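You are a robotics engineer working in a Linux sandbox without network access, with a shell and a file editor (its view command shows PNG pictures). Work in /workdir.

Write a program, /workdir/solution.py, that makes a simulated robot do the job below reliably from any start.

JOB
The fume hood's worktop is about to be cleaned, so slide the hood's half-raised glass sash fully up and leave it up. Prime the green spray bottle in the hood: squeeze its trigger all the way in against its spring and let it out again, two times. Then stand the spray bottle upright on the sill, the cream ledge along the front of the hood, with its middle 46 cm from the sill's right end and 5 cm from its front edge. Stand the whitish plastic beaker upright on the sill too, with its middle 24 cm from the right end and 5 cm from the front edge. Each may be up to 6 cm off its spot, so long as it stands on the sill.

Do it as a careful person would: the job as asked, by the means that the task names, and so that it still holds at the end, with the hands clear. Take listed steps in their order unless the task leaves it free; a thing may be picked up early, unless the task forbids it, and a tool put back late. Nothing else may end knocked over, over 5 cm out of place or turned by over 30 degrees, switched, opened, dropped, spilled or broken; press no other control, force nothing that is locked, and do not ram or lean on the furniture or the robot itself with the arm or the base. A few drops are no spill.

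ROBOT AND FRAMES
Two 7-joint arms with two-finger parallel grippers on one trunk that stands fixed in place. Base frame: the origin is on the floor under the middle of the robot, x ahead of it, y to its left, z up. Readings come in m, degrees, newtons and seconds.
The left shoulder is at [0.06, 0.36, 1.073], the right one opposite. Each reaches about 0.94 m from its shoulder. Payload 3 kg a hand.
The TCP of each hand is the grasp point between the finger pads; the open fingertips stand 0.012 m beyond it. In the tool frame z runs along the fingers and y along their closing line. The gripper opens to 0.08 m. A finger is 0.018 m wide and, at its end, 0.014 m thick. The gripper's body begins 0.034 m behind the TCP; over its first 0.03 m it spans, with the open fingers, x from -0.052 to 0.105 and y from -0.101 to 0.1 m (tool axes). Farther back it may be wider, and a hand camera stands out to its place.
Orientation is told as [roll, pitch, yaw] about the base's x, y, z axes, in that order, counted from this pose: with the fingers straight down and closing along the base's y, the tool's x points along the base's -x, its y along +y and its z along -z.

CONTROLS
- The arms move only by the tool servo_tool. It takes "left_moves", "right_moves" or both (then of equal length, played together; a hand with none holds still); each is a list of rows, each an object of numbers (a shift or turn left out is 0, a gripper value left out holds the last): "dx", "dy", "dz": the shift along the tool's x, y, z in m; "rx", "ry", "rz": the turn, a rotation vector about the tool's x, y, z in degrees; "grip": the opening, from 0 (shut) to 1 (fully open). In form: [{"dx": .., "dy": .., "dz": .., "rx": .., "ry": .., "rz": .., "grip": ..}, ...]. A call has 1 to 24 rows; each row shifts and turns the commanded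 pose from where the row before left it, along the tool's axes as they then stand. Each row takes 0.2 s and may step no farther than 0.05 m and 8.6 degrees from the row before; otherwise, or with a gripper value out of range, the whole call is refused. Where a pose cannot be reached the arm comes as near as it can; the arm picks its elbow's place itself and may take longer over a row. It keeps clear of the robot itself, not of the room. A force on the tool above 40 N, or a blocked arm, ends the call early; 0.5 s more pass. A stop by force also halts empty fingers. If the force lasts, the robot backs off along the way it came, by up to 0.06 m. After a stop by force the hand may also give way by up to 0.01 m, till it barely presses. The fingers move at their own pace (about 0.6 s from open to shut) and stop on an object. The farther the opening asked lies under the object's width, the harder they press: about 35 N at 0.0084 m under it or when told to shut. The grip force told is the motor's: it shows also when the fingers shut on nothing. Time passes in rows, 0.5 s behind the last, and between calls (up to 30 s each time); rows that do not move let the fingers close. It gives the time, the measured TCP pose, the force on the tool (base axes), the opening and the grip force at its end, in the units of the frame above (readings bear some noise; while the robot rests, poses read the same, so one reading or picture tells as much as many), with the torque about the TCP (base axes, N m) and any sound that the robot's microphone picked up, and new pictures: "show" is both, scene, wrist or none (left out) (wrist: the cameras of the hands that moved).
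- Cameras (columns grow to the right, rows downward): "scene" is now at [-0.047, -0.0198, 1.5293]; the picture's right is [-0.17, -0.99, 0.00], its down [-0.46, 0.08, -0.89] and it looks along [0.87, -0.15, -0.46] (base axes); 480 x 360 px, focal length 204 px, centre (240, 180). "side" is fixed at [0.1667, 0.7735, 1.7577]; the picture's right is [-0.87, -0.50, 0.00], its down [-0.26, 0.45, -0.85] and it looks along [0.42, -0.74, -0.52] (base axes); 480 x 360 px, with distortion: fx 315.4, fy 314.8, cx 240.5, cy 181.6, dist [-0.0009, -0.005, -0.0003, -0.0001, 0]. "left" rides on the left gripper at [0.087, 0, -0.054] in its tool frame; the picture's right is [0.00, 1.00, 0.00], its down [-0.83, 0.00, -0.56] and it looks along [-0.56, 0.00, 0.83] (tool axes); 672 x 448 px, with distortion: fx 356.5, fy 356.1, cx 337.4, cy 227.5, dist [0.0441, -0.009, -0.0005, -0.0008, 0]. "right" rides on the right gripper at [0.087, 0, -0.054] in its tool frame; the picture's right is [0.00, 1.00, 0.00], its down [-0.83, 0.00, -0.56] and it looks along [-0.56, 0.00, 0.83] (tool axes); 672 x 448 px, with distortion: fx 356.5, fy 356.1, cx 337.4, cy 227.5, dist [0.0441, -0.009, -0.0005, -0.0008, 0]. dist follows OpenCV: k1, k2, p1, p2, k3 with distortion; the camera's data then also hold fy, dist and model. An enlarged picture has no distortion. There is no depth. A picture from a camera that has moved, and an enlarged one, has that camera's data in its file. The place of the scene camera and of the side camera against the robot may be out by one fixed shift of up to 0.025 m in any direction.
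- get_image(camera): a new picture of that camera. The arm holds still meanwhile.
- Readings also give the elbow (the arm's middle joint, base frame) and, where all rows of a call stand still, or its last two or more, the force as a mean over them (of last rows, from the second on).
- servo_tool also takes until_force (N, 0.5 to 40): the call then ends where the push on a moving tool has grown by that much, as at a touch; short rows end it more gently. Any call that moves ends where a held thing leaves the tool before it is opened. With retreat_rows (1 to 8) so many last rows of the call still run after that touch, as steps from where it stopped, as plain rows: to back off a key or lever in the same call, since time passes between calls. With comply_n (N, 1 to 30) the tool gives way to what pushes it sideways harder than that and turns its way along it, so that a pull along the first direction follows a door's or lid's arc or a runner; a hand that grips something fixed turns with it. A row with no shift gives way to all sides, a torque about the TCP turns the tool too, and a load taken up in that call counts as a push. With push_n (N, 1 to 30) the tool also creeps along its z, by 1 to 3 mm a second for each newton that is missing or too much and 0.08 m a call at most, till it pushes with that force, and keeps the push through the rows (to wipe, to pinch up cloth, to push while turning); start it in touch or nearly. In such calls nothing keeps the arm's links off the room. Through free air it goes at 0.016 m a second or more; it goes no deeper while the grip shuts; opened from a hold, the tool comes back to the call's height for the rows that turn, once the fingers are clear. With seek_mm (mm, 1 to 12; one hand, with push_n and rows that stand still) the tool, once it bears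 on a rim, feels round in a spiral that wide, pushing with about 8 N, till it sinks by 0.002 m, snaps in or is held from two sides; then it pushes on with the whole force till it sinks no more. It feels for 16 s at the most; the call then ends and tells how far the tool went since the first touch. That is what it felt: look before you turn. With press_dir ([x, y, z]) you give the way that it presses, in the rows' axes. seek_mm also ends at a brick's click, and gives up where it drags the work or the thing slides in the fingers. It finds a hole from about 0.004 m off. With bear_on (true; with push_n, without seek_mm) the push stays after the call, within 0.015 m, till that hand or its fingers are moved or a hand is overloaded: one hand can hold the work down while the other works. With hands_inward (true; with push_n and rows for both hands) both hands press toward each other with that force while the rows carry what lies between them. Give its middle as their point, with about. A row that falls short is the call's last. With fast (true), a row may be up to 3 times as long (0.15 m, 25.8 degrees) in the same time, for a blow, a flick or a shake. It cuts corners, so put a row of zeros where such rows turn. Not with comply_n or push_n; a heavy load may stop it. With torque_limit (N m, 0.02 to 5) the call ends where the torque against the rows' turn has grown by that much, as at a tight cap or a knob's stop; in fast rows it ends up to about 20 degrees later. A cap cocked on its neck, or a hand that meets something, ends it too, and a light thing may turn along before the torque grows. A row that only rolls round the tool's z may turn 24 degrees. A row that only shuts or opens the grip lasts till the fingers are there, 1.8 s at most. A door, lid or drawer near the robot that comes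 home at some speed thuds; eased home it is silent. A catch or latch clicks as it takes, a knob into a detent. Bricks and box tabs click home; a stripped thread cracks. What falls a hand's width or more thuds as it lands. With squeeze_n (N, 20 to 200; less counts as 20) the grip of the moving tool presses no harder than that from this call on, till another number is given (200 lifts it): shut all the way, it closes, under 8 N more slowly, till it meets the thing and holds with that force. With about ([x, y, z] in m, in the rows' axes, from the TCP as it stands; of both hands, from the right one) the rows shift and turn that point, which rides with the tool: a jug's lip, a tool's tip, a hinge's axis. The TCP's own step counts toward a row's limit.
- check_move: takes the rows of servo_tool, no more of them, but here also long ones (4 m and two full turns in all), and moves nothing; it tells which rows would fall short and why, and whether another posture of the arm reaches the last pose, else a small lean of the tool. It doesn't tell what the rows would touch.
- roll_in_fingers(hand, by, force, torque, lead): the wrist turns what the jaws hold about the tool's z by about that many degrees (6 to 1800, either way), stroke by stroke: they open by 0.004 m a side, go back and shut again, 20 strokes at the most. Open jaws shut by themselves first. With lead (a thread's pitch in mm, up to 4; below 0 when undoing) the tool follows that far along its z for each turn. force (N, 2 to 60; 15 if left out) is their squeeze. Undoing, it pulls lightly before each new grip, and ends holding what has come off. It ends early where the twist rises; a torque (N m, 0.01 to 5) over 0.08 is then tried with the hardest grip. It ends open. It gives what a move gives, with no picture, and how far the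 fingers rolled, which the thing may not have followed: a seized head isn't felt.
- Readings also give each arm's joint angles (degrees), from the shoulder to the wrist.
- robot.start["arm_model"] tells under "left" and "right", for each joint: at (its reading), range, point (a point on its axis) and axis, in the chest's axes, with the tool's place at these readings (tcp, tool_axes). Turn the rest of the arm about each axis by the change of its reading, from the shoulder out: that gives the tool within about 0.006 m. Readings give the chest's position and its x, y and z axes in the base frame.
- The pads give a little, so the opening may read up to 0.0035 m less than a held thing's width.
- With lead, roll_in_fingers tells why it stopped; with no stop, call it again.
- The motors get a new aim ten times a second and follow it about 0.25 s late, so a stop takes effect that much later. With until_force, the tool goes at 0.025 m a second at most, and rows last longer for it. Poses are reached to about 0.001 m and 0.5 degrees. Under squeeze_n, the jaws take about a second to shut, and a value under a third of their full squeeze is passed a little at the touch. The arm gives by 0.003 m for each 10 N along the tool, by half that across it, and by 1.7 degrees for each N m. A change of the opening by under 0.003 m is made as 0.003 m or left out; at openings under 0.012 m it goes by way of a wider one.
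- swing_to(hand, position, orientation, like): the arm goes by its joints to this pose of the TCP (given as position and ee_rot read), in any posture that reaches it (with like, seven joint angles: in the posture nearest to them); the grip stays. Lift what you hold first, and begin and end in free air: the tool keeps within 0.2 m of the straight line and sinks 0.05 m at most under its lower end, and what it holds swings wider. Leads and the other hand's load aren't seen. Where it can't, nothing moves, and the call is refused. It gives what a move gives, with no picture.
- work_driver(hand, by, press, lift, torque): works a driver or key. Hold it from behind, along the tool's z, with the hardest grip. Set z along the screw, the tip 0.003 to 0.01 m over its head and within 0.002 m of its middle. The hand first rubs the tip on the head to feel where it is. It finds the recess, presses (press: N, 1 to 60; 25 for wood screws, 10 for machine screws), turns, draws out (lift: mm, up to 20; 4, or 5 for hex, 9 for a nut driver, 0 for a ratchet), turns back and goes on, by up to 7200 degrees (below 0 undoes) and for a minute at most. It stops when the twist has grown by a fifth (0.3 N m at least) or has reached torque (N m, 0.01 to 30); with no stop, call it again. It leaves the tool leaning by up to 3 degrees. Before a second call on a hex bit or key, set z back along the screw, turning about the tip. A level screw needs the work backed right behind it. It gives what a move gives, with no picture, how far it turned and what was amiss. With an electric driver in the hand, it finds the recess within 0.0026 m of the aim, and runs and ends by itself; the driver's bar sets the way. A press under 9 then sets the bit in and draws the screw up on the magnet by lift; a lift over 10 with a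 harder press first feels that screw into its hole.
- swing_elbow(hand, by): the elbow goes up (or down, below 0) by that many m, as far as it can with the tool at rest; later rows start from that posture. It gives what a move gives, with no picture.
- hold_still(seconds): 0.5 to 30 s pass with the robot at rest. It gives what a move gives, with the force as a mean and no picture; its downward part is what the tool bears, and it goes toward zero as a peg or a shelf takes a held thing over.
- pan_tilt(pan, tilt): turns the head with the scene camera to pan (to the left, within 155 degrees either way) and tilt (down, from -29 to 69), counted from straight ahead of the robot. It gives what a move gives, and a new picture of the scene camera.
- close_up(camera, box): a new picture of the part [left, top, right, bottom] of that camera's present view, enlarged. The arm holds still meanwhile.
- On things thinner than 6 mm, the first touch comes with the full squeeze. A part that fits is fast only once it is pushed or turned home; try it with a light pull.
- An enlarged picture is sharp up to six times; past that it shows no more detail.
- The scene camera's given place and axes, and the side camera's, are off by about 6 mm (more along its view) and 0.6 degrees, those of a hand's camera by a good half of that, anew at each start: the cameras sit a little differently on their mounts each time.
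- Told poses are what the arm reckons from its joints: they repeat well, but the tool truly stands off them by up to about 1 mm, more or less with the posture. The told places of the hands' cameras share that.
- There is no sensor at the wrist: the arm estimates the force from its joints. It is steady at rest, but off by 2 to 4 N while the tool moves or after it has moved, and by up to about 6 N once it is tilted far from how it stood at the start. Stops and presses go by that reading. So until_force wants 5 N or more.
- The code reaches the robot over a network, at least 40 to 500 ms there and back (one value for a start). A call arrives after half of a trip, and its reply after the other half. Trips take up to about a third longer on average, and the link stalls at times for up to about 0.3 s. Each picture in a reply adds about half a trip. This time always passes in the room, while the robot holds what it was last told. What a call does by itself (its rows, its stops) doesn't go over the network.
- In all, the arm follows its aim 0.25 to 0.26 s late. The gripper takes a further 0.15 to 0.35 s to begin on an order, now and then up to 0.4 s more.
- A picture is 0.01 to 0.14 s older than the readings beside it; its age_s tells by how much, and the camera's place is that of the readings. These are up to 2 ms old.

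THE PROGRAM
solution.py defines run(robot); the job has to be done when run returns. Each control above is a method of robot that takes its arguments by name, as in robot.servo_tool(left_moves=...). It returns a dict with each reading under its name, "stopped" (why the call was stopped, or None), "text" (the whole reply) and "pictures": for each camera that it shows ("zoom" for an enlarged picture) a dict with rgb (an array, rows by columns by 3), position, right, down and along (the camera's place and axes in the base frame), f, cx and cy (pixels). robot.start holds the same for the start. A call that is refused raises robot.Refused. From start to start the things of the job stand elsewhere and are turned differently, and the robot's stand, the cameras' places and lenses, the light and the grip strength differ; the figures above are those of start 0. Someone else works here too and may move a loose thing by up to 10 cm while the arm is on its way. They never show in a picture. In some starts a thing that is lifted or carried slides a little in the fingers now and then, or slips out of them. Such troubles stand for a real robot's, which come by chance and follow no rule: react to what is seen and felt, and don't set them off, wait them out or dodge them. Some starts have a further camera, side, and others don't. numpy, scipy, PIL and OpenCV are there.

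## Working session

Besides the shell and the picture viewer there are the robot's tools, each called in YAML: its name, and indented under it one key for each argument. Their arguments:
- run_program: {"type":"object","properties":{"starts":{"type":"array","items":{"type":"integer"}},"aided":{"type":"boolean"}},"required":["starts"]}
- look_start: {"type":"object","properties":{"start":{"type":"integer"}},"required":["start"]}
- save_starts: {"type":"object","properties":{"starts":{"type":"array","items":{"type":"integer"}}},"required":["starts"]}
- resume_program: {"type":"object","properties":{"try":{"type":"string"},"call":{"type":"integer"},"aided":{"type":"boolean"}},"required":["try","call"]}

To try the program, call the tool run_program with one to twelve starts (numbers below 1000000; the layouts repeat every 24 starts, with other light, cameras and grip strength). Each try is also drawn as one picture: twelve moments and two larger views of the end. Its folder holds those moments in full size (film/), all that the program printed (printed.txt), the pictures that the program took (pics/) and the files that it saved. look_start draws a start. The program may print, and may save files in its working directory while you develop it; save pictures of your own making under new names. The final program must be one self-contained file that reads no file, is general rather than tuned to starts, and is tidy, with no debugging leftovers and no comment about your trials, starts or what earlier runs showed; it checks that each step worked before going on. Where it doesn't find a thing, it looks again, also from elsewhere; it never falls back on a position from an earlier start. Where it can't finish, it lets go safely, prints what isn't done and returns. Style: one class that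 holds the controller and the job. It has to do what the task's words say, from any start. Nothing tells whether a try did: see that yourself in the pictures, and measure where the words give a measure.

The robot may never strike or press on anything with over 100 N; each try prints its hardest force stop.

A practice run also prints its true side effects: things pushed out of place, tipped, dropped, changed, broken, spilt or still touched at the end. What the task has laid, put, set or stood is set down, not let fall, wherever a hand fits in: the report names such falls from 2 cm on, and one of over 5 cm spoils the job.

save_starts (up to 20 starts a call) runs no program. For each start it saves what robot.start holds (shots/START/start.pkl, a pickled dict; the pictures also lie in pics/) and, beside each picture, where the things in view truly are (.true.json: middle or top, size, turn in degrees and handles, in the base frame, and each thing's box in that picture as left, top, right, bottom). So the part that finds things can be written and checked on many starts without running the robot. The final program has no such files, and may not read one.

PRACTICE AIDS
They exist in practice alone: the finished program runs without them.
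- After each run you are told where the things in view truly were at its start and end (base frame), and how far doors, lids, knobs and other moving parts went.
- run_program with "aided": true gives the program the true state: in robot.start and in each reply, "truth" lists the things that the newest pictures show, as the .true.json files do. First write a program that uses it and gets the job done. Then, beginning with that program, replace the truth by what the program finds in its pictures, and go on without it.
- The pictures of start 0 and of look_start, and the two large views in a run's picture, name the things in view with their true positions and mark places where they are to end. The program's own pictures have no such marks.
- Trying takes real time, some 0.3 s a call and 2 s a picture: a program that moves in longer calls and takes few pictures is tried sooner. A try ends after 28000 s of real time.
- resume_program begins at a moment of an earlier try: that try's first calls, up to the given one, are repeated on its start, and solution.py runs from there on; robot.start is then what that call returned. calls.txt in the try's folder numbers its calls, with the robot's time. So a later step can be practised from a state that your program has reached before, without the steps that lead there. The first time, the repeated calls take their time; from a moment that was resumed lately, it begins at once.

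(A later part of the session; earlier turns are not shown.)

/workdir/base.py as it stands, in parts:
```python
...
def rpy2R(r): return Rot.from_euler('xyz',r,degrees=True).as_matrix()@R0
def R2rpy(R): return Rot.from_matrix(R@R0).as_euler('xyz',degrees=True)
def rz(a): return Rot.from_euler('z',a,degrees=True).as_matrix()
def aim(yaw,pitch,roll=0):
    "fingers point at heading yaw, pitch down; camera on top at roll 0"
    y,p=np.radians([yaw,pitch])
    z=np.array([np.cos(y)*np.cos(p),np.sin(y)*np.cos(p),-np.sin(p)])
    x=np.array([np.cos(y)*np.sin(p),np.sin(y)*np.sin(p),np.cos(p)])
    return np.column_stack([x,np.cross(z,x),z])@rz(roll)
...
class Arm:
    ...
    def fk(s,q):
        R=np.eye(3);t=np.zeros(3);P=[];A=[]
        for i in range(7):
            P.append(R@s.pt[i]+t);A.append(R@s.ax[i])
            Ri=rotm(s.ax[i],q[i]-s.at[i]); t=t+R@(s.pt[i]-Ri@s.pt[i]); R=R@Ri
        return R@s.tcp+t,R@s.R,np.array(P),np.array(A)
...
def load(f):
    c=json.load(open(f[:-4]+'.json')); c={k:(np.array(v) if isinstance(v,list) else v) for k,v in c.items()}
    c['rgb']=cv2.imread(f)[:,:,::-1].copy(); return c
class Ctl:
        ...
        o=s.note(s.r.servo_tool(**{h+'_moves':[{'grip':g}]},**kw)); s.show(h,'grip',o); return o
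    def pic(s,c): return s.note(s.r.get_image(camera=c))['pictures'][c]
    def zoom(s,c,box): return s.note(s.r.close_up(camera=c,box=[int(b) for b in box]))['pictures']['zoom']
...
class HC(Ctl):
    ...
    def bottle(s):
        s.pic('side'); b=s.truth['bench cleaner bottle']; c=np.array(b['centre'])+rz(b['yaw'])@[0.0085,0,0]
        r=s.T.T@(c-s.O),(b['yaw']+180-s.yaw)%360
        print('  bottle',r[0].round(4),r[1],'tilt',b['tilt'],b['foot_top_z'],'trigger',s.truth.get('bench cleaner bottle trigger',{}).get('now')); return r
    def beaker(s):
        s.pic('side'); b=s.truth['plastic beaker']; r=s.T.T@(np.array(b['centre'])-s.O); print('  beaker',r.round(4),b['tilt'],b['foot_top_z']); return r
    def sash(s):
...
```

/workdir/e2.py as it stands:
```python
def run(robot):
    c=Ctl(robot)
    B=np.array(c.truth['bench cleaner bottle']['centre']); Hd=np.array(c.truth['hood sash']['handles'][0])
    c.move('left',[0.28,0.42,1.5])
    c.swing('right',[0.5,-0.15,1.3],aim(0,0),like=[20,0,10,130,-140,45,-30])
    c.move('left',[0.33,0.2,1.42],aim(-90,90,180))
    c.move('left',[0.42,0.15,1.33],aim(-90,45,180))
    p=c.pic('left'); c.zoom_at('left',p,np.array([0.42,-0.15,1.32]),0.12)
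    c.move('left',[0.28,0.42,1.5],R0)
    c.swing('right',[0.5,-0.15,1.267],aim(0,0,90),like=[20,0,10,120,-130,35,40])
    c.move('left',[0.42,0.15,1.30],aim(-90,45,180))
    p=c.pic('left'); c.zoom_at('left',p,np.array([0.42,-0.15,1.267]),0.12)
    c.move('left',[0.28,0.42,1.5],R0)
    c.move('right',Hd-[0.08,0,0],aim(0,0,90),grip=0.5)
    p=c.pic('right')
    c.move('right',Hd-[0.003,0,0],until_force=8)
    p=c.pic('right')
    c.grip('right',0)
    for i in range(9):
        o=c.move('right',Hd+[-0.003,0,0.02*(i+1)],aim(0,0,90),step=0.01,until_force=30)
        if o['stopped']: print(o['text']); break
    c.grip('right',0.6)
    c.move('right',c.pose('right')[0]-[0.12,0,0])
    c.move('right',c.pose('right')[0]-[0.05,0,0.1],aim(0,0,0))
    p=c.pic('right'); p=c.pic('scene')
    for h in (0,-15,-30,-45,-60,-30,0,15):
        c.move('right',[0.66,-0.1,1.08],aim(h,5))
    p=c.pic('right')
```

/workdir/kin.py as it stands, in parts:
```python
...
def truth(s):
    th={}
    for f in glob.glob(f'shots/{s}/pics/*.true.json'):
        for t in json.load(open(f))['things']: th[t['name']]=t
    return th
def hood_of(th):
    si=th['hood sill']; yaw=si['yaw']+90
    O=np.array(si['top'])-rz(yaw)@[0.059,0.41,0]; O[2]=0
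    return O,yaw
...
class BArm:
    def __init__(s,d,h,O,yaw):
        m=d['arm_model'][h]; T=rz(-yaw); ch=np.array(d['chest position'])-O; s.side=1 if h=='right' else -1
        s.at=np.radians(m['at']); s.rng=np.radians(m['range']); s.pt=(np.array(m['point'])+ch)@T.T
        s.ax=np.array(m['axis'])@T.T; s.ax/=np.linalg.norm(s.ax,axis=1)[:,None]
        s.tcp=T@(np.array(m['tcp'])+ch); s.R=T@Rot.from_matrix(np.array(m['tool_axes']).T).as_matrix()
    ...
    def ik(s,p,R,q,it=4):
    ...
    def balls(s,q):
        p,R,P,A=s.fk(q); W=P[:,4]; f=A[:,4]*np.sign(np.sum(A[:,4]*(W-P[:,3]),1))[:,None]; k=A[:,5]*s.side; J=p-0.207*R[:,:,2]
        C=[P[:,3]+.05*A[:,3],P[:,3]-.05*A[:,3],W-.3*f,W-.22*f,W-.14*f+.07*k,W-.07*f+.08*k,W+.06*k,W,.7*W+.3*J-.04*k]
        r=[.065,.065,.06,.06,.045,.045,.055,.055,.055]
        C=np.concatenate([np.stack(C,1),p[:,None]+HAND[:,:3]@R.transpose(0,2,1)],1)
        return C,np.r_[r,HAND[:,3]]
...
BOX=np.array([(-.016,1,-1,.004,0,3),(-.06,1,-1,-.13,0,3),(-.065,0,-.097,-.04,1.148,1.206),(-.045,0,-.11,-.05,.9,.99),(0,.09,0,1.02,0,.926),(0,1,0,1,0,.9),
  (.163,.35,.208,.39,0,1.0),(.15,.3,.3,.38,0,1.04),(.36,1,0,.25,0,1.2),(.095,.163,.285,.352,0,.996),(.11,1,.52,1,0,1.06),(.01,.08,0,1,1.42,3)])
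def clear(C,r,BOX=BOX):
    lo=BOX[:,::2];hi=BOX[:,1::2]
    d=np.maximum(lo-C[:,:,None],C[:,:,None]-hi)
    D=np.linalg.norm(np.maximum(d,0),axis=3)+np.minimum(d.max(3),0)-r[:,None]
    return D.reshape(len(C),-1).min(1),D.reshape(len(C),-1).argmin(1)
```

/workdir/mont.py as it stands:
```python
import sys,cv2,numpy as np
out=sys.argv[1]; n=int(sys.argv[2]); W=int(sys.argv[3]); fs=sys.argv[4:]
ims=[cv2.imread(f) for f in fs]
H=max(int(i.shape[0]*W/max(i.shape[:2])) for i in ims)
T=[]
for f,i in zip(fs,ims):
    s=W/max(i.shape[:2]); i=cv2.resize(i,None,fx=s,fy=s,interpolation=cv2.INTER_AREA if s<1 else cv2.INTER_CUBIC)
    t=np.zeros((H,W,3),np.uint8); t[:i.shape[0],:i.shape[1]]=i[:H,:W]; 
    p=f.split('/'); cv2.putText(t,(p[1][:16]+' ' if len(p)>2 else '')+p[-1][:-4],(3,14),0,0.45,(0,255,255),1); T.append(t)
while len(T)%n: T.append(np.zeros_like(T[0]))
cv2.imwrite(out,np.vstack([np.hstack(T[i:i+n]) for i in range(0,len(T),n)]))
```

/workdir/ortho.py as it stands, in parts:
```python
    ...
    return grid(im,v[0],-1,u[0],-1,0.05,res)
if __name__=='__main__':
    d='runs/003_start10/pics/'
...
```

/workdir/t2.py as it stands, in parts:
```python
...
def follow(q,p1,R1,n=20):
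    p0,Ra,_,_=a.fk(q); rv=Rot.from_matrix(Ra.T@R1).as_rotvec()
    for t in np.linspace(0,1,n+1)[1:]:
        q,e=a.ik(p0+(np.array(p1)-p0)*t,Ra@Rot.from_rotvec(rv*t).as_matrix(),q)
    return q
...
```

```bash
cd /workdir; d=$(ls -d runs/* | tail -1); cut -c1-200 $d/printed.txt | grep -v '^left\|^chest'; python3 mont.py tmp/a.png 3 600 $(ls $d/pics/*right.png | grep -v 000_)
```

```text
move left t 2.5 p [0.2805, 0.4196, 1.5003] err [ 0.5 -0.4  0.3] F [0.1, -2.8, -0.6] w 0.08 0.1 q [31.3, -34.0, -17.3, 77.0, -13.3, 134.9, 7.2] None
swing right t 6.1 p [0.5654, -0.0748, 1.2669] err [ 0.4  0.2 -0.1] F [2.7, 1.1, 0.6] w 0.08 0.1 q [29.5, -17.7, 5.5, 131.2, -118.9, 40.6, 38.0] None
move right t 7.3 p [0.6846, -0.0758, 1.2676] err [-0.4 -0.8  0.6] F [1.8, 1.5, 2.0] w 0.0399 0.0 q [26.0, 0.2, 1.5, 111.3, -125.1, 34.5, 40.5] None
move right t 9.1 p [0.7162, -0.0745, 1.2662] err [ 0.2  0.5 -0.8] F [2.0, 1.3, 1.6] w 0.0399 0.1 q [25.1, 5.3, 0.9, 105.2, -125.7, 32.7, 40.4] None
grip right t 10.5 p [0.7161, -0.0743, 1.267] err None F [2.5, 1.7, 4.0] w 0.0069 35.3 q [25.1, 5.2, 0.9, 105.2, -125.7, 32.7, 40.4] None
move right t 12.7 p [0.7162, -0.0742, 1.4223] err [0.2 0.8 2.3] F [3.3, 4.3, -7.1] w 0.0069 34.4 q [23.3, 3.6, 0.6, 90.6, -98.9, 24.3, 9.8] None
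move right t 14.9 p [0.7163, -0.0743, 1.4576] err [ 0.3  0.7 -2.4] F [2.3, 3.7, -10.5] w 0.0069 34.8 q [23.0, 4.2, 0.9, 86.4, -91.0, 23.8, 1.1] None
move right t 16.4 p [0.7163, -0.0743, 1.4671] err [  0.3   0.7 -32.9] F [1.1, 3.1, -14.1] w 0.0069 35.1 q [22.8, 4.5, 1.0, 85.2, -88.3, 23.8, -1.8] stopped in row 3 (right hand): the force on the tool
t: 16.4
right_position: [0.7163, -0.0743, 1.4671]
right_ee_rot: [-89.5, 0.1, 90.0]
right_ft_force: [1.1, 3.1, -14.1]
right_torque: [0.04, -0.05, -0.1]
right_width: 0.0069
right_gripper_force: 35.1
right_joint angles: [22.8, 4.5, 1.0, 85.2, -88.3, 23.8, -1.8]
right_elbow: [0.1581, -0.317, 1.3819]
right joints allow a turn about the tool's z of: [120.0, -200.0]
head pan, tilt: [-9.6, 27.6]
heard: click, click, click, click
stopped in row 3 (right hand): the force on the tool changed by as much as was asked; the commanded pose now lies on the row's line, as far along as the tool got
grip right t 17.6 p [0.7159, -0.0762, 1.4677] err None F [1.7, 0.9, 1.1] w 0.0399 0.0 q [22.8, 4.3, 0.9, 85.4, -89.6, 23.6, -0.7] None
move right t 19.6 p [0.5969, -0.0753, 1.4664] err [ 1.   0.9 -1.3] F [1.8, 0.9, 1.5] w 0.0399 0.1 q [25.1, -15.0, 4.6, 106.6, -91.7, 29.6, 3.1] None
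move right t 22.8 p [0.6042, -0.0597, 1.1512] err [-0.8  0.3  1.2] F [1.9, 0.8, 0.5] w 0.0399 0.1 q [24.6, 1.0, 17.2, 127.7, -112.5, 64.8, -46.2] None
  bottle [0.1774 0.1303 1.009 ] 189.0 tilt 0 [0.896, 1.121] trigger -0.0
move right t 25.5 p [0.7856, -0.0497, 1.0342] err [-1.  -0.4  0.2] F [2.8, 1.5, 0.1] w 0.0601 0.1 q [28.0, 46.8, 12.8, 78.3, -105.0, 84.2, -55.7] None
move right t 27.0 p [0.8553, -0.1072, 1.0338] err [-0.3 -0.  -0.2] F [3.0, 1.4, 0.5] w 0.0601 0.1 q [23.3, 52.6, 9.6, 68.0, -107.2, 75.9, -59.1] None
move right t 29.6 p [0.8786, -0.1259, 1.0333] err [ 0.   0.6 -0.7] F [2.9, 2.5, 0.5] w 0.0601 0.1 q [21.8, 55.7, 8.8, 62.8, -107.6, 73.0, -60.8] None
  bottle [0.1774 0.1303 1.009 ] 189.0 tilt 0 [0.896, 1.121] trigger -0.0
grip right t 31.1 p [0.8786, -0.126, 1.0337] err None F [2.6, 2.3, 0.4] w 0.0344 34.4 q [21.8, 55.6, 8.8, 62.9, -107.6, 73.0, -60.6] None
  bottle [0.1774 0.1313 1.009 ] 189.0 tilt 0 [0.896, 1.122] trigger -0.0
move right t 32.2 p [0.8788, -0.1258, 1.0405] err [ 0.2  0.7 -1.5] F [3.0, 1.5, -6.1] w 0.0344 34.6 q [21.8, 54.9, 8.8, 63.2, -107.3, 72.8, -61.3] None
hold right t 33.8 p [0.8786, -0.1268, 1.0418] err None F [3.2, 1.3, -5.5] w 0.0344 35.2 q [21.8, 54.7, 8.7, 63.3, -107.3, 72.8, -61.2] None
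  bottle [0.1774 0.1303 1.017 ] 189.0 tilt 0 [0.904, 1.13] trigger -0.0
move right t 37.3 p [0.8385, -0.1162, 1.0424] err [0.5 0.8 0.4] F [1.9, 0.3, -3.8] w 0.0344 35.1 q [15.9, 35.2, 4.9, 91.5, -149.3, 41.8, -26.8] None
  bottle [0.1376 0.1434 1.017 ] 229.0 tilt 0 [0.905, 1.13] trigger -0.0
move right t 38.7 p [0.838, -0.1176, 1.0373] err [-0.  -0.6  3.3] F [1.8, -0.2, 3.9] w 0.0344 35.1 q [15.9, 35.6, 4.9, 91.8, -149.8, 42.7, -26.1] None
  bottle [0.1376 0.1424 1.012 ] 229.0 tilt 0 [0.9, 1.125] trigger -0.0
grip right t 40.9 p [0.8381, -0.1176, 1.0374] err None F [0.9, 0.6, 1.1] w 0.0565 0.1 q [15.9, 35.5, 4.9, 91.8, -149.7, 42.7, -26.1] None
  bottle [0.1477 0.1353 1.01  ] 228.0 tilt 6 [0.895, 1.125] trigger -0.0
move right t 42.2 p [0.7373, -0.1174, 1.03] err [-0.7 -0.4 -4. ] F [2.5, 0.4, 1.0] w 0.0565 0.2 q [18.9, 21.6, 5.6, 115.4, -148.6, 51.8, -22.8] None
  bottle [0.1457 0.1343 1.01  ] 228.0 tilt 6 [0.895, 1.125] trigger -0.0
move right t 44.0 p [0.7581, -0.0804, 1.0683] err [0.  0.7 0.6] F [3.1, 0.9, -0.1] w 0.08 0.0 q [26.6, 31.9, 9.6, 94.7, -102.4, 72.8, -54.0] None
move right t 45.1 p [0.8155, -0.1194, 1.0623] err [-0.4  0.7  0.7] F [1.5, 1.6, 0.4] w 0.08 0.0 q [23.0, 37.3, 6.9, 86.8, -105.4, 66.9, -55.0] None
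move right t 47.0 p [0.8416, -0.1375, 1.0592] err [ 0.9 -0.7  0.2] F [1.4, 1.7, 1.1] w 0.08 0.0 q [21.3, 40.2, 6.1, 82.3, -105.8, 63.9, -56.4] None
  bottle [0.1457 0.1343 1.01  ] 228.0 tilt 6 [0.896, 1.125] trigger -0.0
grip right t 48.3 p [0.8406, -0.1376, 1.0589] err None F [1.2, 1.3, 1.2] w 0.064 0.0 q [21.3, 40.1, 6.0, 82.5, -105.8, 64.0, -56.3] None
  bottle [0.1457 0.1343 1.01  ] 228.0 tilt 6 [0.896, 1.125] trigger -0.0
grip right t 49.6 p [0.8409, -0.1379, 1.0585] err None F [1.9, 0.6, 0.4] w 0.0571 8.2 q [21.2, 40.1, 6.1, 82.5, -105.8, 63.9, -56.1] stopped in row 1 (right hand): the held thing left the tool; the co
  bottle [0.1437 0.1313 1.011 ] 228.0 tilt 6 [0.895, 1.126] trigger 9.8
grip right t 51.3 p [0.841, -0.1375, 1.058] err None F [1.5, 1.6, 0.5] w 0.0506 25.7 q [21.2, 40.2, 6.1, 82.4, -105.7, 63.9, -55.9] stopped in row 1 (right hand): the held thing left the tool; the com
  bottle [0.1418 0.1282 1.011 ] 227.0 tilt 6 [0.895, 1.126] trigger 20.0
grip right t 52.2 p [0.841, -0.1376, 1.0579] err None F [1.6, 1.3, 0.9] w 0.0506 20.7 q [21.2, 40.2, 6.1, 82.5, -105.8, 63.8, -55.7] None
  bottle [0.1418 0.1282 1.011 ] 227.0 tilt 6 [0.895, 1.126] trigger 20.0
grip right t 53.7 p [0.841, -0.1374, 1.0578] err None F [1.9, 1.6, 0.9] w 0.0504 33.9 q [21.2, 40.2, 6.1, 82.5, -105.8, 63.8, -55.4] None
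  bottle [0.1418 0.1282 1.011 ] 227.0 tilt 6 [0.895, 1.126] trigger 20.0
grip right t 54.7 p [0.841, -0.1374, 1.0578] err None F [1.8, 1.6, 0.8] w 0.0504 34.0 q [21.2, 40.2, 6.1, 82.5, -105.8, 63.8, -55.4] None
  bottle [0.1418 0.1282 1.011 ] 227.0 tilt 6 [0.895, 1.126] trigger 20.0
grip right t 56.2 p [0.8411, -0.1377, 1.0578] err None F [1.7, 0.3, 0.3] w 0.08 0.1 q [21.3, 40.2, 6.0, 82.5, -105.9, 64.0, -55.7] None
  bottle [0.1415 0.1275 1.01  ] 230.0 tilt 5 [0.896, 1.124] trigger -0.0
grip right t 58.2 p [0.8408, -0.1376, 1.0578] err None F [1.5, 0.7, -0.1] w 0.0491 35.2 q [21.3, 40.1, 6.0, 82.6, -105.9, 63.9, -55.4] None
  bottle [0.1426 0.1244 1.011 ] 229.0 tilt 6 [0.894, 1.128] trigger 20.0
grip right t 59.6 p [0.8408, -0.1379, 1.0579] err None F [1.5, -0.3, 0.3] w 0.08 0.0 q [21.1, 40.0, 6.1, 82.6, -105.5, 63.6, -55.9] None
  bottle [0.1345 0.1272 1.01  ] 238.0 tilt 2 [0.896, 1.125] trigger -0.0
move right t 60.9 p [0.7584, -0.0814, 1.067] err [ 0.3 -0.3 -0.7] F [4.1, 1.7, -0.7] w 0.08 0.1 q [27.7, 31.8, 8.1, 95.0, -102.8, 72.5, -53.3] None
  bottle [0.0923 0.1832 1.01  ] 254.0 tilt 19 [0.89, 1.129] trigger -0.0
```

View /workdir/tmp/a.png

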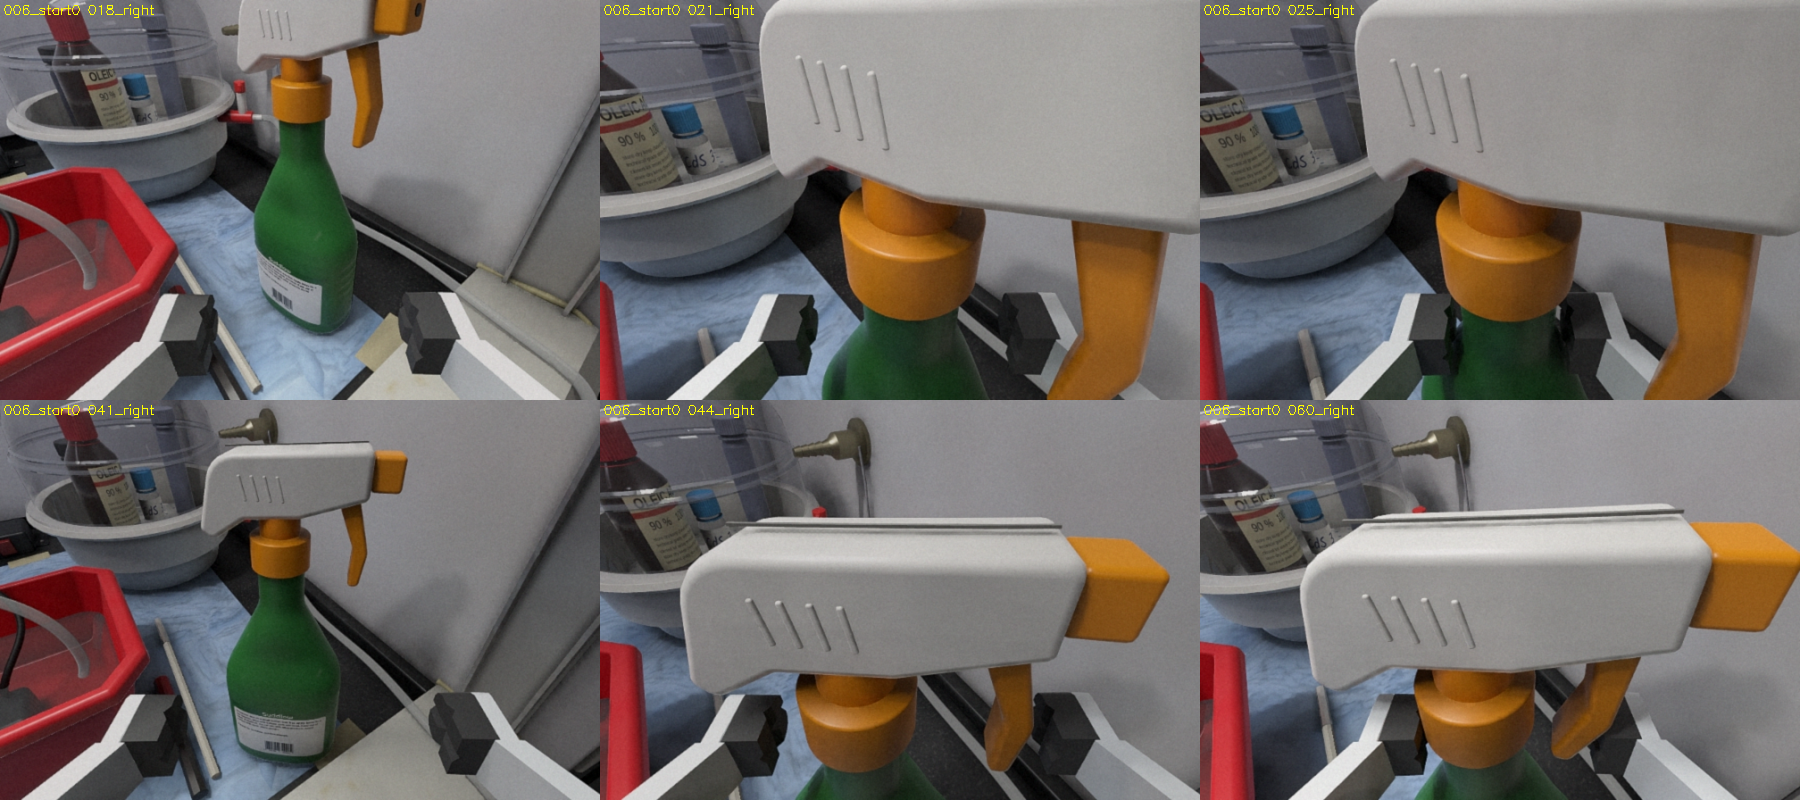

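```bash
cd /workdir; cat > t5.py <<'E'
from kin import *
np.set_printoptions(suppress=True,linewidth=220,precision=3)
H=np.arange(-60,25,10)
print(H)
for s in (17,0,1,19,22):
    th=truth(s); O,yaw=hood_of(th); d=pickle.load(open(f'shots/{s}/start.pkl','rb')); a=BArm(d,'right',O,yaw)
    seeds=np.array([[20-k+yaw,25,k,100,-120,45,-40] for k in (-50,-30,-15,0,15,35)],float)
    for pitch in (0,10):
        q,e=a.ik(np.array([0.05,.18,1.035]),aim(-20,pitch),np.radians(seeds),30)
        q,e=a.ik(np.array([0.14,.127,1.035]),aim(-20,pitch),q,10); q0=q; res={}
        for sweep in (range(-20,25,5),range(-20,-65,-5)):
            q=q0
            for h in sweep:
                R=aim(h,pitch); q,e=a.ik(np.array([0.145,.127,1.035])-.005*R[:,2],R,q,6); C,r=a.balls(q); c,w=clear(C,r); c[e>1e-3]=-.099
                res[h]=(c,w,q)
        for i in range(len(seeds)):
            print(s,pitch,' '.join(f'{int(res[h][0][i]*1000):4d}({res[h][1][i]//len(BOX):2d},{res[h][1][i]%len(BOX):2d})' for h in H),np.degrees(res[0][2][i]).round())
E
python3 t5.py
```

```text
[-60 -50 -40 -30 -20 -10   0  10  20]
17 0  -99(17, 6)   11(13, 7)   14(17, 6)   18(17, 6)   31(17, 6)   31(25, 0)   18(12, 0)  -99(12, 0)  -99(12, 0) [  45.   55.  -43.   70. -140.   22.   -2.]
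17 0  -99(17, 6)   11(13, 7)   14(17, 6)   18(17, 6)   31(17, 6)   31(25, 0)   14( 6, 0)  -99(12, 0)  -99(12, 0) [  36.   49.  -28.   72. -143.   27.  -12.]
17 0  -99(17, 6)   11(13, 7)   14(17, 6)   18(17, 6)   31(17, 6)   31(25, 0)    8( 6, 0)  -99( 6, 0)  -99( 6, 0) [  27.   46.  -15.   74. -146.   31.  -19.]
17 0  -99(35, 6)   11(13, 7)   14(17, 6)   18(17, 6)   31(17, 6)   31(34, 0)    4( 6, 0)  -99( 6, 0)  -99( 6, 0) [  17.   45.   -1.   75. -149.   34.  -26.]
17 0  -99(35, 6)   11(13, 7)   14(17, 6)   18(17, 6)   31(17, 6)   31(34, 0)    2( 6, 0)  -99( 6, 0)  -99( 6, 0) [   8.   46.   13.   76. -152.   37.  -32.]
17 0  -99(13, 9)   11(13, 7)   14(17, 6)   18(17, 6)   31(17, 6)   31(34, 0)    0( 6, 0)  -99( 6, 0)  -99( 6, 0) [  -4.   49.   29.   77. -157.   41.  -40.]
17 10  -99(17, 6)   15(13, 7)   22(17, 6)   26(17, 6)   37(17, 6)   26( 6, 0)    1( 6, 0)  -99( 6, 0)  -99( 6, 0) [  40.   55.  -41.   64. -132.    7.  -14.]
17 10  -99(17, 6)   15(13, 7)   22(17, 6)   26(17, 6)   37(17, 6)   26( 6, 0)   -5( 6, 0)  -99( 6, 0)  -99( 6, 0) [  32.   50.  -27.   67. -132.   13.  -25.]
17 10  -99(17, 6)   15(13, 7)   22(17, 6)   26(17, 6)   37(17, 6)   26( 6, 0)   -7( 6, 0)  -99( 6, 0)  -99( 6, 0) [  24.   47.  -14.   69. -134.   17.  -32.]
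17 10  -99(17, 6)   15(13, 7)   22(17, 6)   26(17, 6)   37(17, 6)   27( 6, 0)   -7( 6, 0)  -35( 6, 0)  -99( 6, 0) [  14.   46.    1.   70. -136.   22.  -40.]
17 10  -99(17, 6)   15(13, 7)   22(17, 6)   26(17, 6)   37(17, 6)   28( 6, 0)   -6( 6, 0)  -34( 6, 0)  -99( 7, 0) [   5.   46.   15.   72. -139.   26.  -46.]
17 10  -99(17, 6)   15(13, 7)   22(17, 6)   26(17, 6)   37(17, 6)   29( 6, 0)   -4( 6, 0)  -31( 6, 0)  -99( 7, 0) [  -7.   50.   32.   74. -143.   31.  -55.]
0 0   -8(13, 7)   10(13, 7)   14(17, 6)   18(17, 6)   31(17, 6)   31(25, 0)   18(12, 0)  -99(12, 0)  -99(12, 0) [  52.   46.  -43.   87. -145.   29.   -1.]
0 0   -8(13, 7)   10(13, 7)   14(17, 6)   18(17, 6)   31(17, 6)   31(25, 0)   15( 6, 0)  -99(12, 0)  -99(12, 0) [  41.   40.  -28.   89. -147.   34.  -10.]
0 0   -8(13, 7)   10(13, 7)   14(17, 6)   18(17, 6)   31(17, 6)   31(25, 0)   10( 6, 0)  -99( 6, 0)  -99(12, 0) [  31.   37.  -15.   90. -149.   37.  -16.]
0 0   -8(13, 7)   10(13, 7)   14(17, 6)   18(17, 6)   31(17, 6)   31(25, 0)    6( 6, 0)  -99( 6, 0)  -99( 6, 0) [  19.   36.   -1.   91. -151.   40.  -23.]
0 0   -8(13, 7)   10(13, 7)   14(17, 6)   18(17, 6)   31(17, 6)   31(25, 0)    3( 6, 0)  -99( 6, 0)  -99( 6, 0) [   8.   37.   13.   92. -153.   43.  -28.]
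0 0   -8(13, 7)   10(13, 7)   14(17, 6)   18(17, 6)   31(17, 6)   31(34, 0)    0( 6, 0)  -99( 6, 0)  -99( 6, 0) [  -6.   40.   30.   93. -156.   47.  -36.]
0 10    0(13, 7)   14(13, 7)   22(17, 6)   26(17, 6)   37(17, 6)   27( 6, 0)    5( 6, 0)  -99( 6, 0)  -99( 6, 0) [  46.   44.  -39.   82. -141.   15.   -9.]
0 10    0(13, 7)   14(13, 7)   22(17, 6)   26(17, 6)   37(17, 6)   26( 6, 0)   -2( 6, 0)  -99( 6, 0)  -99( 6, 0) [  37.   39.  -26.   84. -140.   20.  -19.]
0 10    0(13, 7)   14(13, 7)   22(17, 6)   26(17, 6)   37(17, 6)   26( 6, 0)   -5( 6, 0)  -99( 6, 0)  -99( 6, 0) [  27.   37.  -13.   85. -141.   24.  -26.]
0 10    0(13, 7)   14(13, 7)   22(17, 6)   26(17, 6)   37(17, 6)   26( 6, 0)   -7( 6, 0)  -99( 6, 0)  -99( 6, 0) [  16.   36.    1.   86. -141.   27.  -33.]
0 10    0(13, 7)   14(13, 7)   22(17, 6)   26(17, 6)   37(17, 6)   26( 6, 0)   -7( 6, 0)  -99( 6, 0)  -99( 6, 0) [   5.   37.   15.   88. -143.   31.  -39.]
0 10    0(13, 7)   14(13, 7)   22(17, 6)   26(17, 6)   37(17, 6)   27( 6, 0)   -6( 6, 0)  -33( 6, 0)  -99( 7, 0) [  -9.   40.   33.   89. -145.   36.  -48.]
1 0   -8(13, 7)   10(13, 7)   14(17, 6)   18(17, 6)   31(17, 6)   31(25, 0)  -99(12, 0)  -99(34, 0)  -99(12, 0) [  46.   41.  -42.   95. -160.   34.   10.]
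1 0   -8(13, 7)   10(13, 7)   14(17, 6)   18(17, 6)   31(17, 6)   31(25, 0)  -99(12, 0)  -99(34, 0)  -99(34, 0) [  36.   36.  -29.   96. -160.   36.    2.]
1 0   -8(13, 7)   10(13, 7)   14(17, 6)   18(17, 6)   31(17, 6)   31(25, 0)  -99(12, 0)  -99(34, 0)  -99(34, 0) [  25.   33.  -17.   96. -160.   38.   -5.]
1 0   -8(13, 7)   10(13, 7)   14(17, 6)   18(17, 6)   31(17, 6)   31(25, 0)  -99( 6, 0)  -99(34, 0)  -99(34, 0) [  14.   32.   -4.   97. -160.   40.  -11.]
1 0   -8(13, 7)   10(13, 7)   14(17, 6)   18(17, 6)   31(17, 6)   31(25, 0)  -99( 6, 0)  -99(34, 0)  -99(34, 0) [   2.   32.    9.   97. -160.   41.  -17.]
1 0   -8(13, 7)   10(13, 7)   14(17, 6)   18(17, 6)   31(17, 6)   31(25, 0)  -99( 6, 0)  -99( 6, 0)  -99(34, 0) [ -12.   35.   26.   98. -160.   43.  -25.]
1 10    0(13, 7)   14(13, 7)   22(17, 6)   26(17, 6)   37(17, 6)   30(34, 0)  -99(12, 0)  -99( 6, 0)  -99( 6, 0) [  36.   37.  -32.   89. -160.   20.    3.]
1 10    0(13, 7)   14(13, 7)   22(17, 6)   26(17, 6)   37(17, 6)   30(34, 0)  -99( 6, 0)  -99( 6, 0)  -99( 6, 0) [  29.   35.  -23.   90. -160.   21.   -4.]
1 10    0(13, 7)   14(13, 7)   22(17, 6)   26(17, 6)   37(17, 6)   28( 6, 0)    3( 6, 0)  -99( 6, 0)  -99( 6, 0) [  20.   33.  -12.   90. -159.   23.  -11.]
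1 10    0(13, 7)   14(13, 7)   22(17, 6)   26(17, 6)   37(17, 6)   27( 6, 0)   -2( 6, 0)  -99( 6, 0)  -99( 6, 0) [   9.   32.    1.   91. -158.   25.  -19.]
1 10    0(13, 7)   14(13, 7)   22(17, 6)   26(17, 6)   37(17, 6)   26( 6, 0)   -6( 6, 0)  -99( 6, 0)  -99( 6, 0) [  -3.   33.   14.   92. -157.   27.  -27.]
1 10    0(13, 7)   14(13, 7)   22(17, 6)   26(17, 6)   37(17, 6)   26( 6, 0)   -7( 6, 0)  -99( 6, 0)  -99( 7, 0) [ -17.   36.   32.   93. -156.   31.  -37.]
19 0   -8(13, 7)   10(13, 7)   14(17, 6)   18(17, 6)   31(17, 6)   31(25, 0)   10( 6, 0)  -12( 6, 0)  -99( 6, 0) [  75.   30.  -46.  113. -131.   43.  -15.]
19 0   -8(13, 7)   10(13, 7)   14(17, 6)   18(17, 6)   31(17, 6)   31(25, 0)    6( 6, 0)  -18( 6, 0)  -99( 6, 0) [  58.   24.  -27.  114. -134.   49.  -21.]
19 0   -8(13, 7)   10(13, 7)   13(17, 6)   18(17, 6)   31(17, 6)   31(34, 0)    4( 6, 0)  -20( 6, 0)  -99( 6, 0) [  44.   22.  -12.  115. -136.   53.  -25.]
19 0   -8(13, 7)   10(13, 7)   14(17, 6)   18(17, 6)   31(17, 6)   31(25, 0)    3( 6, 0)  -23( 5, 2)  -99( 5, 2) [  30.   21.    4.  116. -138.   56.  -28.]
19 0   -8(13, 7)   10(13, 7)   14(17, 6)   18(17, 6)   31(17, 6)   31(34, 0)    2( 6, 0)  -22( 5, 2)  -99( 5, 2) [  17.   22.   19.  116. -140.   59.  -32.]
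19 0   -8(13, 7)   10(13, 7)   14(17, 6)   18(17, 6)   31(17, 6)   31(25, 0)    0( 6, 0)  -23( 6, 0)  -99( 6, 0) [  -1.   26.   37.  117. -143.   64.  -37.]
19 10    0(13, 7)   14(13, 7)   22(17, 6)   26(17, 6)   37(17, 6)   26( 6, 0)   -4( 6, 0)  -29( 6, 0)  -99( 6, 0) [  72.   27.  -45.  110. -126.   31.  -23.]
19 10    0(13, 7)   14(13, 7)   22(17, 6)   26(17, 6)   37(17, 6)   26( 6, 0)   -6( 6, 0)  -35( 6, 0)  -99( 6, 0) [  56.   22.  -26.  112. -128.   37.  -29.]
19 10    0(13, 7)   14(13, 7)   22(17, 6)   26(17, 6)   37(17, 6)   26( 6, 0)   -7( 6, 0)  -35( 6, 0)  -99( 6, 0) [  42.   20.  -11.  112. -129.   41.  -33.]
19 10    0(13, 7)   14(13, 7)   22(17, 6)   26(17, 6)   37(17, 6)   26( 6, 0)   -7( 6, 0)  -35( 6, 0)  -99( 6, 0) [  28.   20.    5.  113. -130.   44.  -36.]
19 10    0(13, 7)   14(13, 7)   22(17, 6)   26(17, 6)   37(17, 6)   26( 6, 0)   -7( 6, 0)  -34( 6, 0)  -99( 6, 0) [  14.   21.   20.  114. -132.   47.  -39.]
19 10    0(13, 7)   14(13, 7)   22(17, 6)   26(17, 6)   37(17, 6)   26( 6, 0)   -7( 6, 0)  -33( 6, 0)  -99( 6, 0) [  -4.   24.   40.  115. -135.   52.  -44.]
22 0   -8(13, 7)   10(13, 7)   14(17, 6)   18(17, 6)   31(17, 6)  -99(34, 0)  -99(34, 0)  -99(34, 0)  -99(34, 0) [  26.  -12.  -68.  151. -160.   57.  -13.]
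22 0   -8(13, 7)   10(13, 7)   14(17, 6)   18(17, 6)   31(17, 6)   31(25, 0)  -99(34, 0)  -99(34, 0)  -99(34, 0) [   3.   -6.  -44.  151. -160.   57.   -7.]
22 0   -8(13, 7)   10(13, 7)   13(17, 6)   18(17, 6)   31(17, 6)   31(25, 0)  -99(34, 0)  -99(34, 0)  -99(34, 0) [ -14.   -5.  -27.  151. -160.   57.   -5.]
22 0   -8(13, 7)   10(13, 7)   14(17, 6)   18(17, 6)   31(17, 6)   31(25, 0)  -99(34, 0)  -99(34, 0)  -99(34, 0) [ -31.   -5.  -10.  151. -160.   57.   -4.]
22 0   -8(13, 7)   10(13, 7)   14(17, 6)   18(17, 6)   31(17, 6)   31(25, 0)  -99(34, 0)  -99(34, 0)  -99(25, 0) [ -48.   -5.    7.  151. -160.   56.   -2.]
22 0   -8(13, 7)   10(13, 7)   14(17, 6)   18(17, 6)   31(17, 6)   31(34, 0)  -99(34, 0)  -99(34, 0)  -99(25, 0) [ -71.   -5.   31.  151. -160.   56.   -0.]
22 10    0(13, 7)   14(13, 7)   22(17, 6)   26(17, 6)   37(17, 6)   26( 6, 0)  -99( 6, 0)  -99( 7, 0)  -99( 8, 0) [  34.  -27.  -77.  147. -160.   43.  -33.]
22 10    0(13, 7)   14(13, 7)   22(17, 6)   26(17, 6)   37(17, 6)   30(34, 0)  -99( 6, 0)  -99(34, 0)  -99(34, 0) [   8.  -10.  -50.  146. -160.   40.  -12.]
22 10    0(13, 7)   14(13, 7)   22(17, 6)   26(17, 6)   37(17, 6)   30(34, 0)  -99(34, 0)  -99(34, 0)  -99(34, 0) [ -11.   -7.  -30.  146. -160.   40.   -8.]
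22 10    0(13, 7)   14(13, 7)   22(17, 6)   26(17, 6)   37(17, 6)   30(34, 0)  -99(34, 0)  -99(34, 0)  -99(34, 0) [ -29.   -6.  -13.  146. -160.   40.   -5.]
22 10    0(13, 7)   14(13, 7)   22(17, 6)   26(17, 6)   37(17, 6)   30(34, 0)  -99(34, 0)  -99(34, 0)  -99(34, 0) [ -46.   -6.    5.  146. -160.   40.   -3.]
22 10    0(13, 7)   14(13, 7)   22(17, 6)   26(17, 6)   37(17, 6)   30(34, 0)  -99(34, 0)  -99(34, 0)  -99(34, 0) [ -68.   -7.   28.  146. -160.   39.   -0.]
```

```bash
mkdir -p /workdir/src; cd /workdir; cat > src/0_head.py <<'E'
"""Raise the fume hood's sash, prime the spray bottle, and stand it and the beaker on the sill.

All work is planned in the hood's frame: its origin is on the floor under the sill's front right
corner, x runs into the hood, y along the sill to the left and z up. Poses are 4 x 4 matrices.
Lengths are in metres and angles in degrees, except for the joint angles (radians).
"""
import itertools
import warnings
from types import SimpleNamespace

import cv2
import numpy as np
from scipy.optimize import least_squares, minimize
from scipy.spatial.transform import Rotation

# The hood.
WORKTOP, SILL, SILL_DEPTH, SILL_FACE = 0.896, 0.918, 0.088, 0.043
HANDLE_X, HANDLE_LENGTH, RAIL_X, RAIL_HEIGHT = 0.014, 0.09, 0.038, 0.045
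FIXTURES = [                                    # boxes to keep clear of: x, x, y, y, z, z
    (-0.016, 1, -1, 0.004, 0, 3),               # right wall and post
    (-0.06, 1, -1, -0.13, 0, 3),                # cabinet beside the hood
    (-0.065, 0, -0.097, -0.04, 1.148, 1.206),   # gas knob
    (-0.045, 0, -0.11, -0.05, 0.9, 0.99),       # plug
    (0, SILL_DEPTH, 0, 1.02, 0, SILL),          # sill
    (0, 1, 0, 1.02, 0, WORKTOP),                # worktop
    (0.163, 0.35, 0.208, 0.39, 0, 0.999),       # cooling bath
    (0.16, 0.3, 0.3, 0.38, 0, 1.035),           # its hoses
    (0.36, 1, 0, 0.25, 0, 1.2),                 # desiccator
    (0.11, 1, 0.52, 1.02, 0, 1.06),             # heating mantle
    (0.2, 1, 0.44, 1.02, 0, 1.5),               # stand and glassware
    (-0.1, 1, 0.7, 1.02, 0, 1.5),               # gas hose
    (-0.6, 0, 0.7, 1.5, 0, 1.05),               # box in front of the hood
]
TURNING_SPOTS = [(0.145, 0.125), (0.145, 0.117), (0.16, 0.12)]   # free worktop beside the bath

# The job: where the two things are to stand (from the sill's front edge, from its right end).
BOTTLE_SPOT, BEAKER_SPOT, SPOT_TOLERANCE = (0.05, 0.46), (0.05, 0.24), 0.04
SQUEEZES = 2

# The spray bottle, about its axis and from its foot; the nozzle points along its x.
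NECK_GRIP, TRIGGER_GRIP, HEAD_GRIP = 0.139, 0.163, 0.215
COLLAR_RADIUS, TRIGGER_OUT, TRIGGER_IN = 0.0165, 0.047, 0.034
BOTTLE_BALLS = ([(x, y, z, 0.012) for x in (-0.028, 0, 0.028) for y in (-0.014, 0.014)
                 for z in (0.012, 0.045, 0.075)] + [(0, 0, 0.1, 0.032), (0, 0, 0.145, 0.017)]
                + [(x, 0, z, 0.017) for x in (-0.024, 0.008, 0.042) for z in (0.17, 0.21)])

# The beaker.
BEAKER_HEIGHT, BEAKER_RIM, BEAKER_BASE, BEAKER_GRIP = 0.096, 0.0325, 0.026, 0.074
BEAKER_BALLS = ([(0.024 * np.cos(a), 0.024 * np.sin(a), 0.089, 0.009) for a in np.arange(12) * np.pi / 6]
                + [(0, 0, 0.065, 0.031), (0, 0, 0.027, 0.027)])

# The hand, in the tool's frame.
FULL_OPENING = 0.08
FINGERS_DOWN = np.diag([-1.0, 1.0, -1.0])
CAMERA_PLACE, CAMERA_DIP = np.array([0.087, 0, -0.054]), 34.0
HAND_BALLS = ([(0, 0, -0.23, 0.05), (0, 0, -0.19, 0.05), (0, 0, -0.14, 0.046), (0, 0.075, -0.13, 0.025),
               (0, -0.08, -0.13, 0.025), (0.091, 0, -0.068, 0.02), (-0.034, 0, -0.062, 0.022)]
              + [(x, y, -0.045, 0.01) for x in (-0.011, 0.011) for y in np.linspace(-0.092, 0.092, 9)]
              + [(0, y, -0.085, 0.029) for y in np.linspace(-0.072, 0.072, 5)])
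FINGER_BALLS = [(0, s * y, z, 0.011) for s in (-1, 1) for y, z in ((0.047, 0.002), (0.056, -0.024))]
LEVEL_POSTURE = np.array([35.0, 10.0, -15.0, 120.0, -130.0, 45.0, -35.0])   # elbow up, camera on top
MIN_CLEARANCE, GOOD_CLEARANCE = 0.005, 0.02


def wrap(angle):
    return (angle + 180) % 360 - 180


def turned(axis, angle):
    return Rotation.from_euler(axis, angle, degrees=True).as_matrix()


def pose(position, axes):
    result = np.eye(4)
    result[:3, :3], result[:3, 3] = axes, position
    return result


def apply(frame, points):
    return np.asarray(points, float) @ frame[:3, :3].T + frame[:3, 3]


def aimed(position, heading, pitch, roll=0):
    """The tool pose with the fingers along a heading, pitched down, and the camera on top."""
    return pose(position, turned("z", heading) @ turned("y", pitch - 90) @ FINGERS_DOWN @ turned("z", 180 + roll))


def backed(tool, distance):
    return pose(tool[:3, 3] - distance * tool[:3, 2], tool[:3, :3])


def shifted(tool, shift):
    return pose(tool[:3, 3] + shift, tool[:3, :3])


def heading_of(frame):
    return np.degrees(np.arctan2(frame[1, 0], frame[0, 0]))


def lean_of(frame):
    return np.degrees(np.arccos(min(1.0, frame[2, 2])))


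def gap_between(a, b):
    """How far two poses lie apart: the distance and the angle."""
    return (np.linalg.norm(a[:3, 3] - b[:3, 3]),
            np.degrees(Rotation.from_matrix(a[:3, :3].T @ b[:3, :3]).magnitude()))


def placed_balls(frame, balls):
    balls = np.array(balls)
    return np.column_stack([apply(frame, balls[:, :3]), balls[:, 3]])

E
cat > src/2_ctl.py <<'E'

class HoodJob:
    """The robot's controller and the job it does at the fume hood."""

    def __init__(self, robot):
        self.robot = robot
        self.reading = dict(robot.start)
        self.hood = np.eye(4)          # the hood's frame in the base frame
        self.commanded = {}            # each tool's commanded pose in the base frame
        self.camera_shift = {}         # each hand camera's offset from its told place, in the tool's axes
        self.sash_edge = None          # height of the sash's lower edge
        self.things = {}               # the bottle's and the beaker's last seen poses
        self.hand = "right"
        self.holding = None
        self.squeezes = 0
        for hand in ("left", "right"):
            self.commanded[hand] = self.measured(hand)

    # ------------------------------------------------------------------ readings

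    def call(self, control, **arguments):
        reply = getattr(self.robot, control)(**arguments)
        self.reading.update(reply)
        return reply

    def measured(self, hand):
        """The measured tool pose in the base frame."""
        axes = turned("xyz", self.reading[hand + "_ee_rot"]) @ FINGERS_DOWN
        return pose(self.reading[hand + "_position"], axes)

    @property
    def tool(self):
        return np.linalg.inv(self.hood) @ self.measured(self.hand)

    @property
    def joints(self):
        return np.radians(self.reading[self.hand + "_joint angles"])

    @property
    def width(self):
        return self.reading[self.hand + "_width"]

    # ------------------------------------------------------------------ the arm's model

    def forward(self, joints):
        """Tool poses, and points on the joints' axes with these axes, for rows of joint angles."""
        model = self.robot.start["arm_model"][self.hand]
        chest = np.linalg.inv(self.hood) @ pose(self.reading["chest position"], np.transpose(self.reading["chest axes"]))
        axes, place = np.tile(chest[:3, :3], (len(joints), 1, 1)), chest[:3, 3]
        points, directions = [], []
        for point, axis, change in zip(model["point"], model["axis"], (joints - np.radians(model["at"])).T):
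            axis = axis / np.linalg.norm(axis)
            points.append(axes @ point + place)
            directions.append(axes @ axis)
            axes = axes @ Rotation.from_rotvec(np.outer(change, axis)).as_matrix()
            place = points[-1] - axes @ point
        tools = np.tile(np.eye(4), (len(joints), 1, 1))
        tools[:, :3, :3], tools[:, :3, 3] = axes @ np.transpose(model["tool_axes"]), axes @ model["tcp"] + place
        return tools, np.stack(points, 1), np.stack(directions, 1)

    def solve(self, targets, joints, rounds):
        """The joint angles for these poses by the least joint motion, and how far they fall short."""
        low, high = np.radians(self.robot.start["arm_model"][self.hand]["range"]).T
        for step in range(rounds + 1):
            tools, points, directions = self.forward(joints)
            twist = Rotation.from_matrix(targets[:, :3, :3] @ tools[:, :3, :3].transpose(0, 2, 1)).as_rotvec()
            error = np.column_stack([targets[:, :3, 3] - tools[:, :3, 3], 0.3 * twist])
            if step == rounds:
                return joints, np.linalg.norm(error, axis=1)
            jacobian = np.concatenate([np.cross(directions, tools[:, None, :3, 3] - points), 0.3 * directions], 2)
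            normal = jacobian.transpose(0, 2, 1) @ jacobian + 3e-4 * np.eye(6)
            change = (jacobian @ np.linalg.solve(normal, error[..., None]))[..., 0]
            change /= np.maximum(1, np.abs(change).max(1) / 0.3)[:, None]
            joints = np.clip(joints + change, low + 0.08, high - 0.08)

    def clearance(self, joints, avoid, loads=None):
        """The least gap from the arm to the hood and the things to avoid, and from its load to these."""
        tools, points, directions = self.forward(joints)
        elbow, wrist = points[:, 3], points[:, 4]
        ahead = directions[:, 4] * np.sign(np.sum(directions[:, 4] * (wrist - elbow), 1))[:, None]
        side = directions[:, 5] * (1 if self.hand == "right" else -1)
        flange = tools[:, :3, 3] - 0.207 * tools[:, :3, 2]
        links = [(elbow, 0.11), (wrist - 0.3 * ahead, 0.06), (wrist - 0.22 * ahead, 0.06),
                 (wrist - 0.14 * ahead + 0.07 * side, 0.045), (wrist - 0.07 * ahead + 0.08 * side, 0.045),
                 (wrist + 0.06 * side, 0.055), (wrist, 0.055), (0.7 * wrist + 0.3 * flange - 0.04 * side, 0.055)]
        on_tool = np.tile(np.array(HAND_BALLS + FINGER_BALLS), (len(joints), 1, 1))
        if loads is not None:
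            on_tool = np.concatenate([on_tool, loads], 1)
        centres = np.concatenate([np.stack([centre for centre, _ in links], 1),
                                  on_tool[..., :3] @ tools[:, :3, :3].transpose(0, 2, 1) + tools[:, None, :3, 3]], 1)
        radii = np.concatenate([[radius for _, radius in links], on_tool[0, :, 3]])
        sash = [] if "sash" not in avoid else [(HANDLE_X - 0.005, 0.08, 0, 1.02, self.sash_edge, 3)]
        boxes = np.array(FIXTURES + sash, np.float32)
        centres = centres.astype(np.float32)[:, :, None]
        outside = np.maximum(np.maximum(boxes[:, ::2] - centres, centres - boxes[:, 1::2]), 0)
        gaps = np.sqrt(np.einsum("nbki,nbki->nbk", outside, outside).min(2))
        for name in set(avoid) & set(self.things):
            balls = placed_balls(self.things[name], BOTTLE_BALLS if name == "bottle" else BEAKER_BALLS).astype(np.float32)
            apart = centres - balls[:, :3]
            gaps = np.minimum(gaps, (np.sqrt(np.einsum("nbki,nbki->nbk", apart, apart)) - balls[:, 3]).min(2))
        return (gaps - radii).min(1)

    def rehearse(self, legs, joints=None):
        """The least clearance along each of many like paths, or -1 where the arm can't follow.

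        Each leg is (the poses it ends at, the things to avoid, the balls of the load or None).
        """
        count = len(legs[0][0])
        joints = np.tile(self.joints if joints is None else joints, (count, 1))
        starts = self.forward(joints)[0]
        least = np.full(count, 1.0)
        for ends, avoid, loads in legs:
            ends = np.array(ends)
            shift = ends[:, :3, 3] - starts[:, :3, 3]
            twist = Rotation.from_matrix(starts[:, :3, :3].transpose(0, 2, 1) @ ends[:, :3, :3]).as_rotvec()
            steps = int(max(np.linalg.norm(shift, axis=1).max() / 0.03, np.linalg.norm(twist, axis=1).max() / 0.14)) + 1
            for part in np.arange(1, steps + 1) / steps:
                live = np.flatnonzero(least > -0.01)
                if not len(live):
                    return least
                targets = starts[live].copy()
                targets[:, :3, 3] += part * shift[live]
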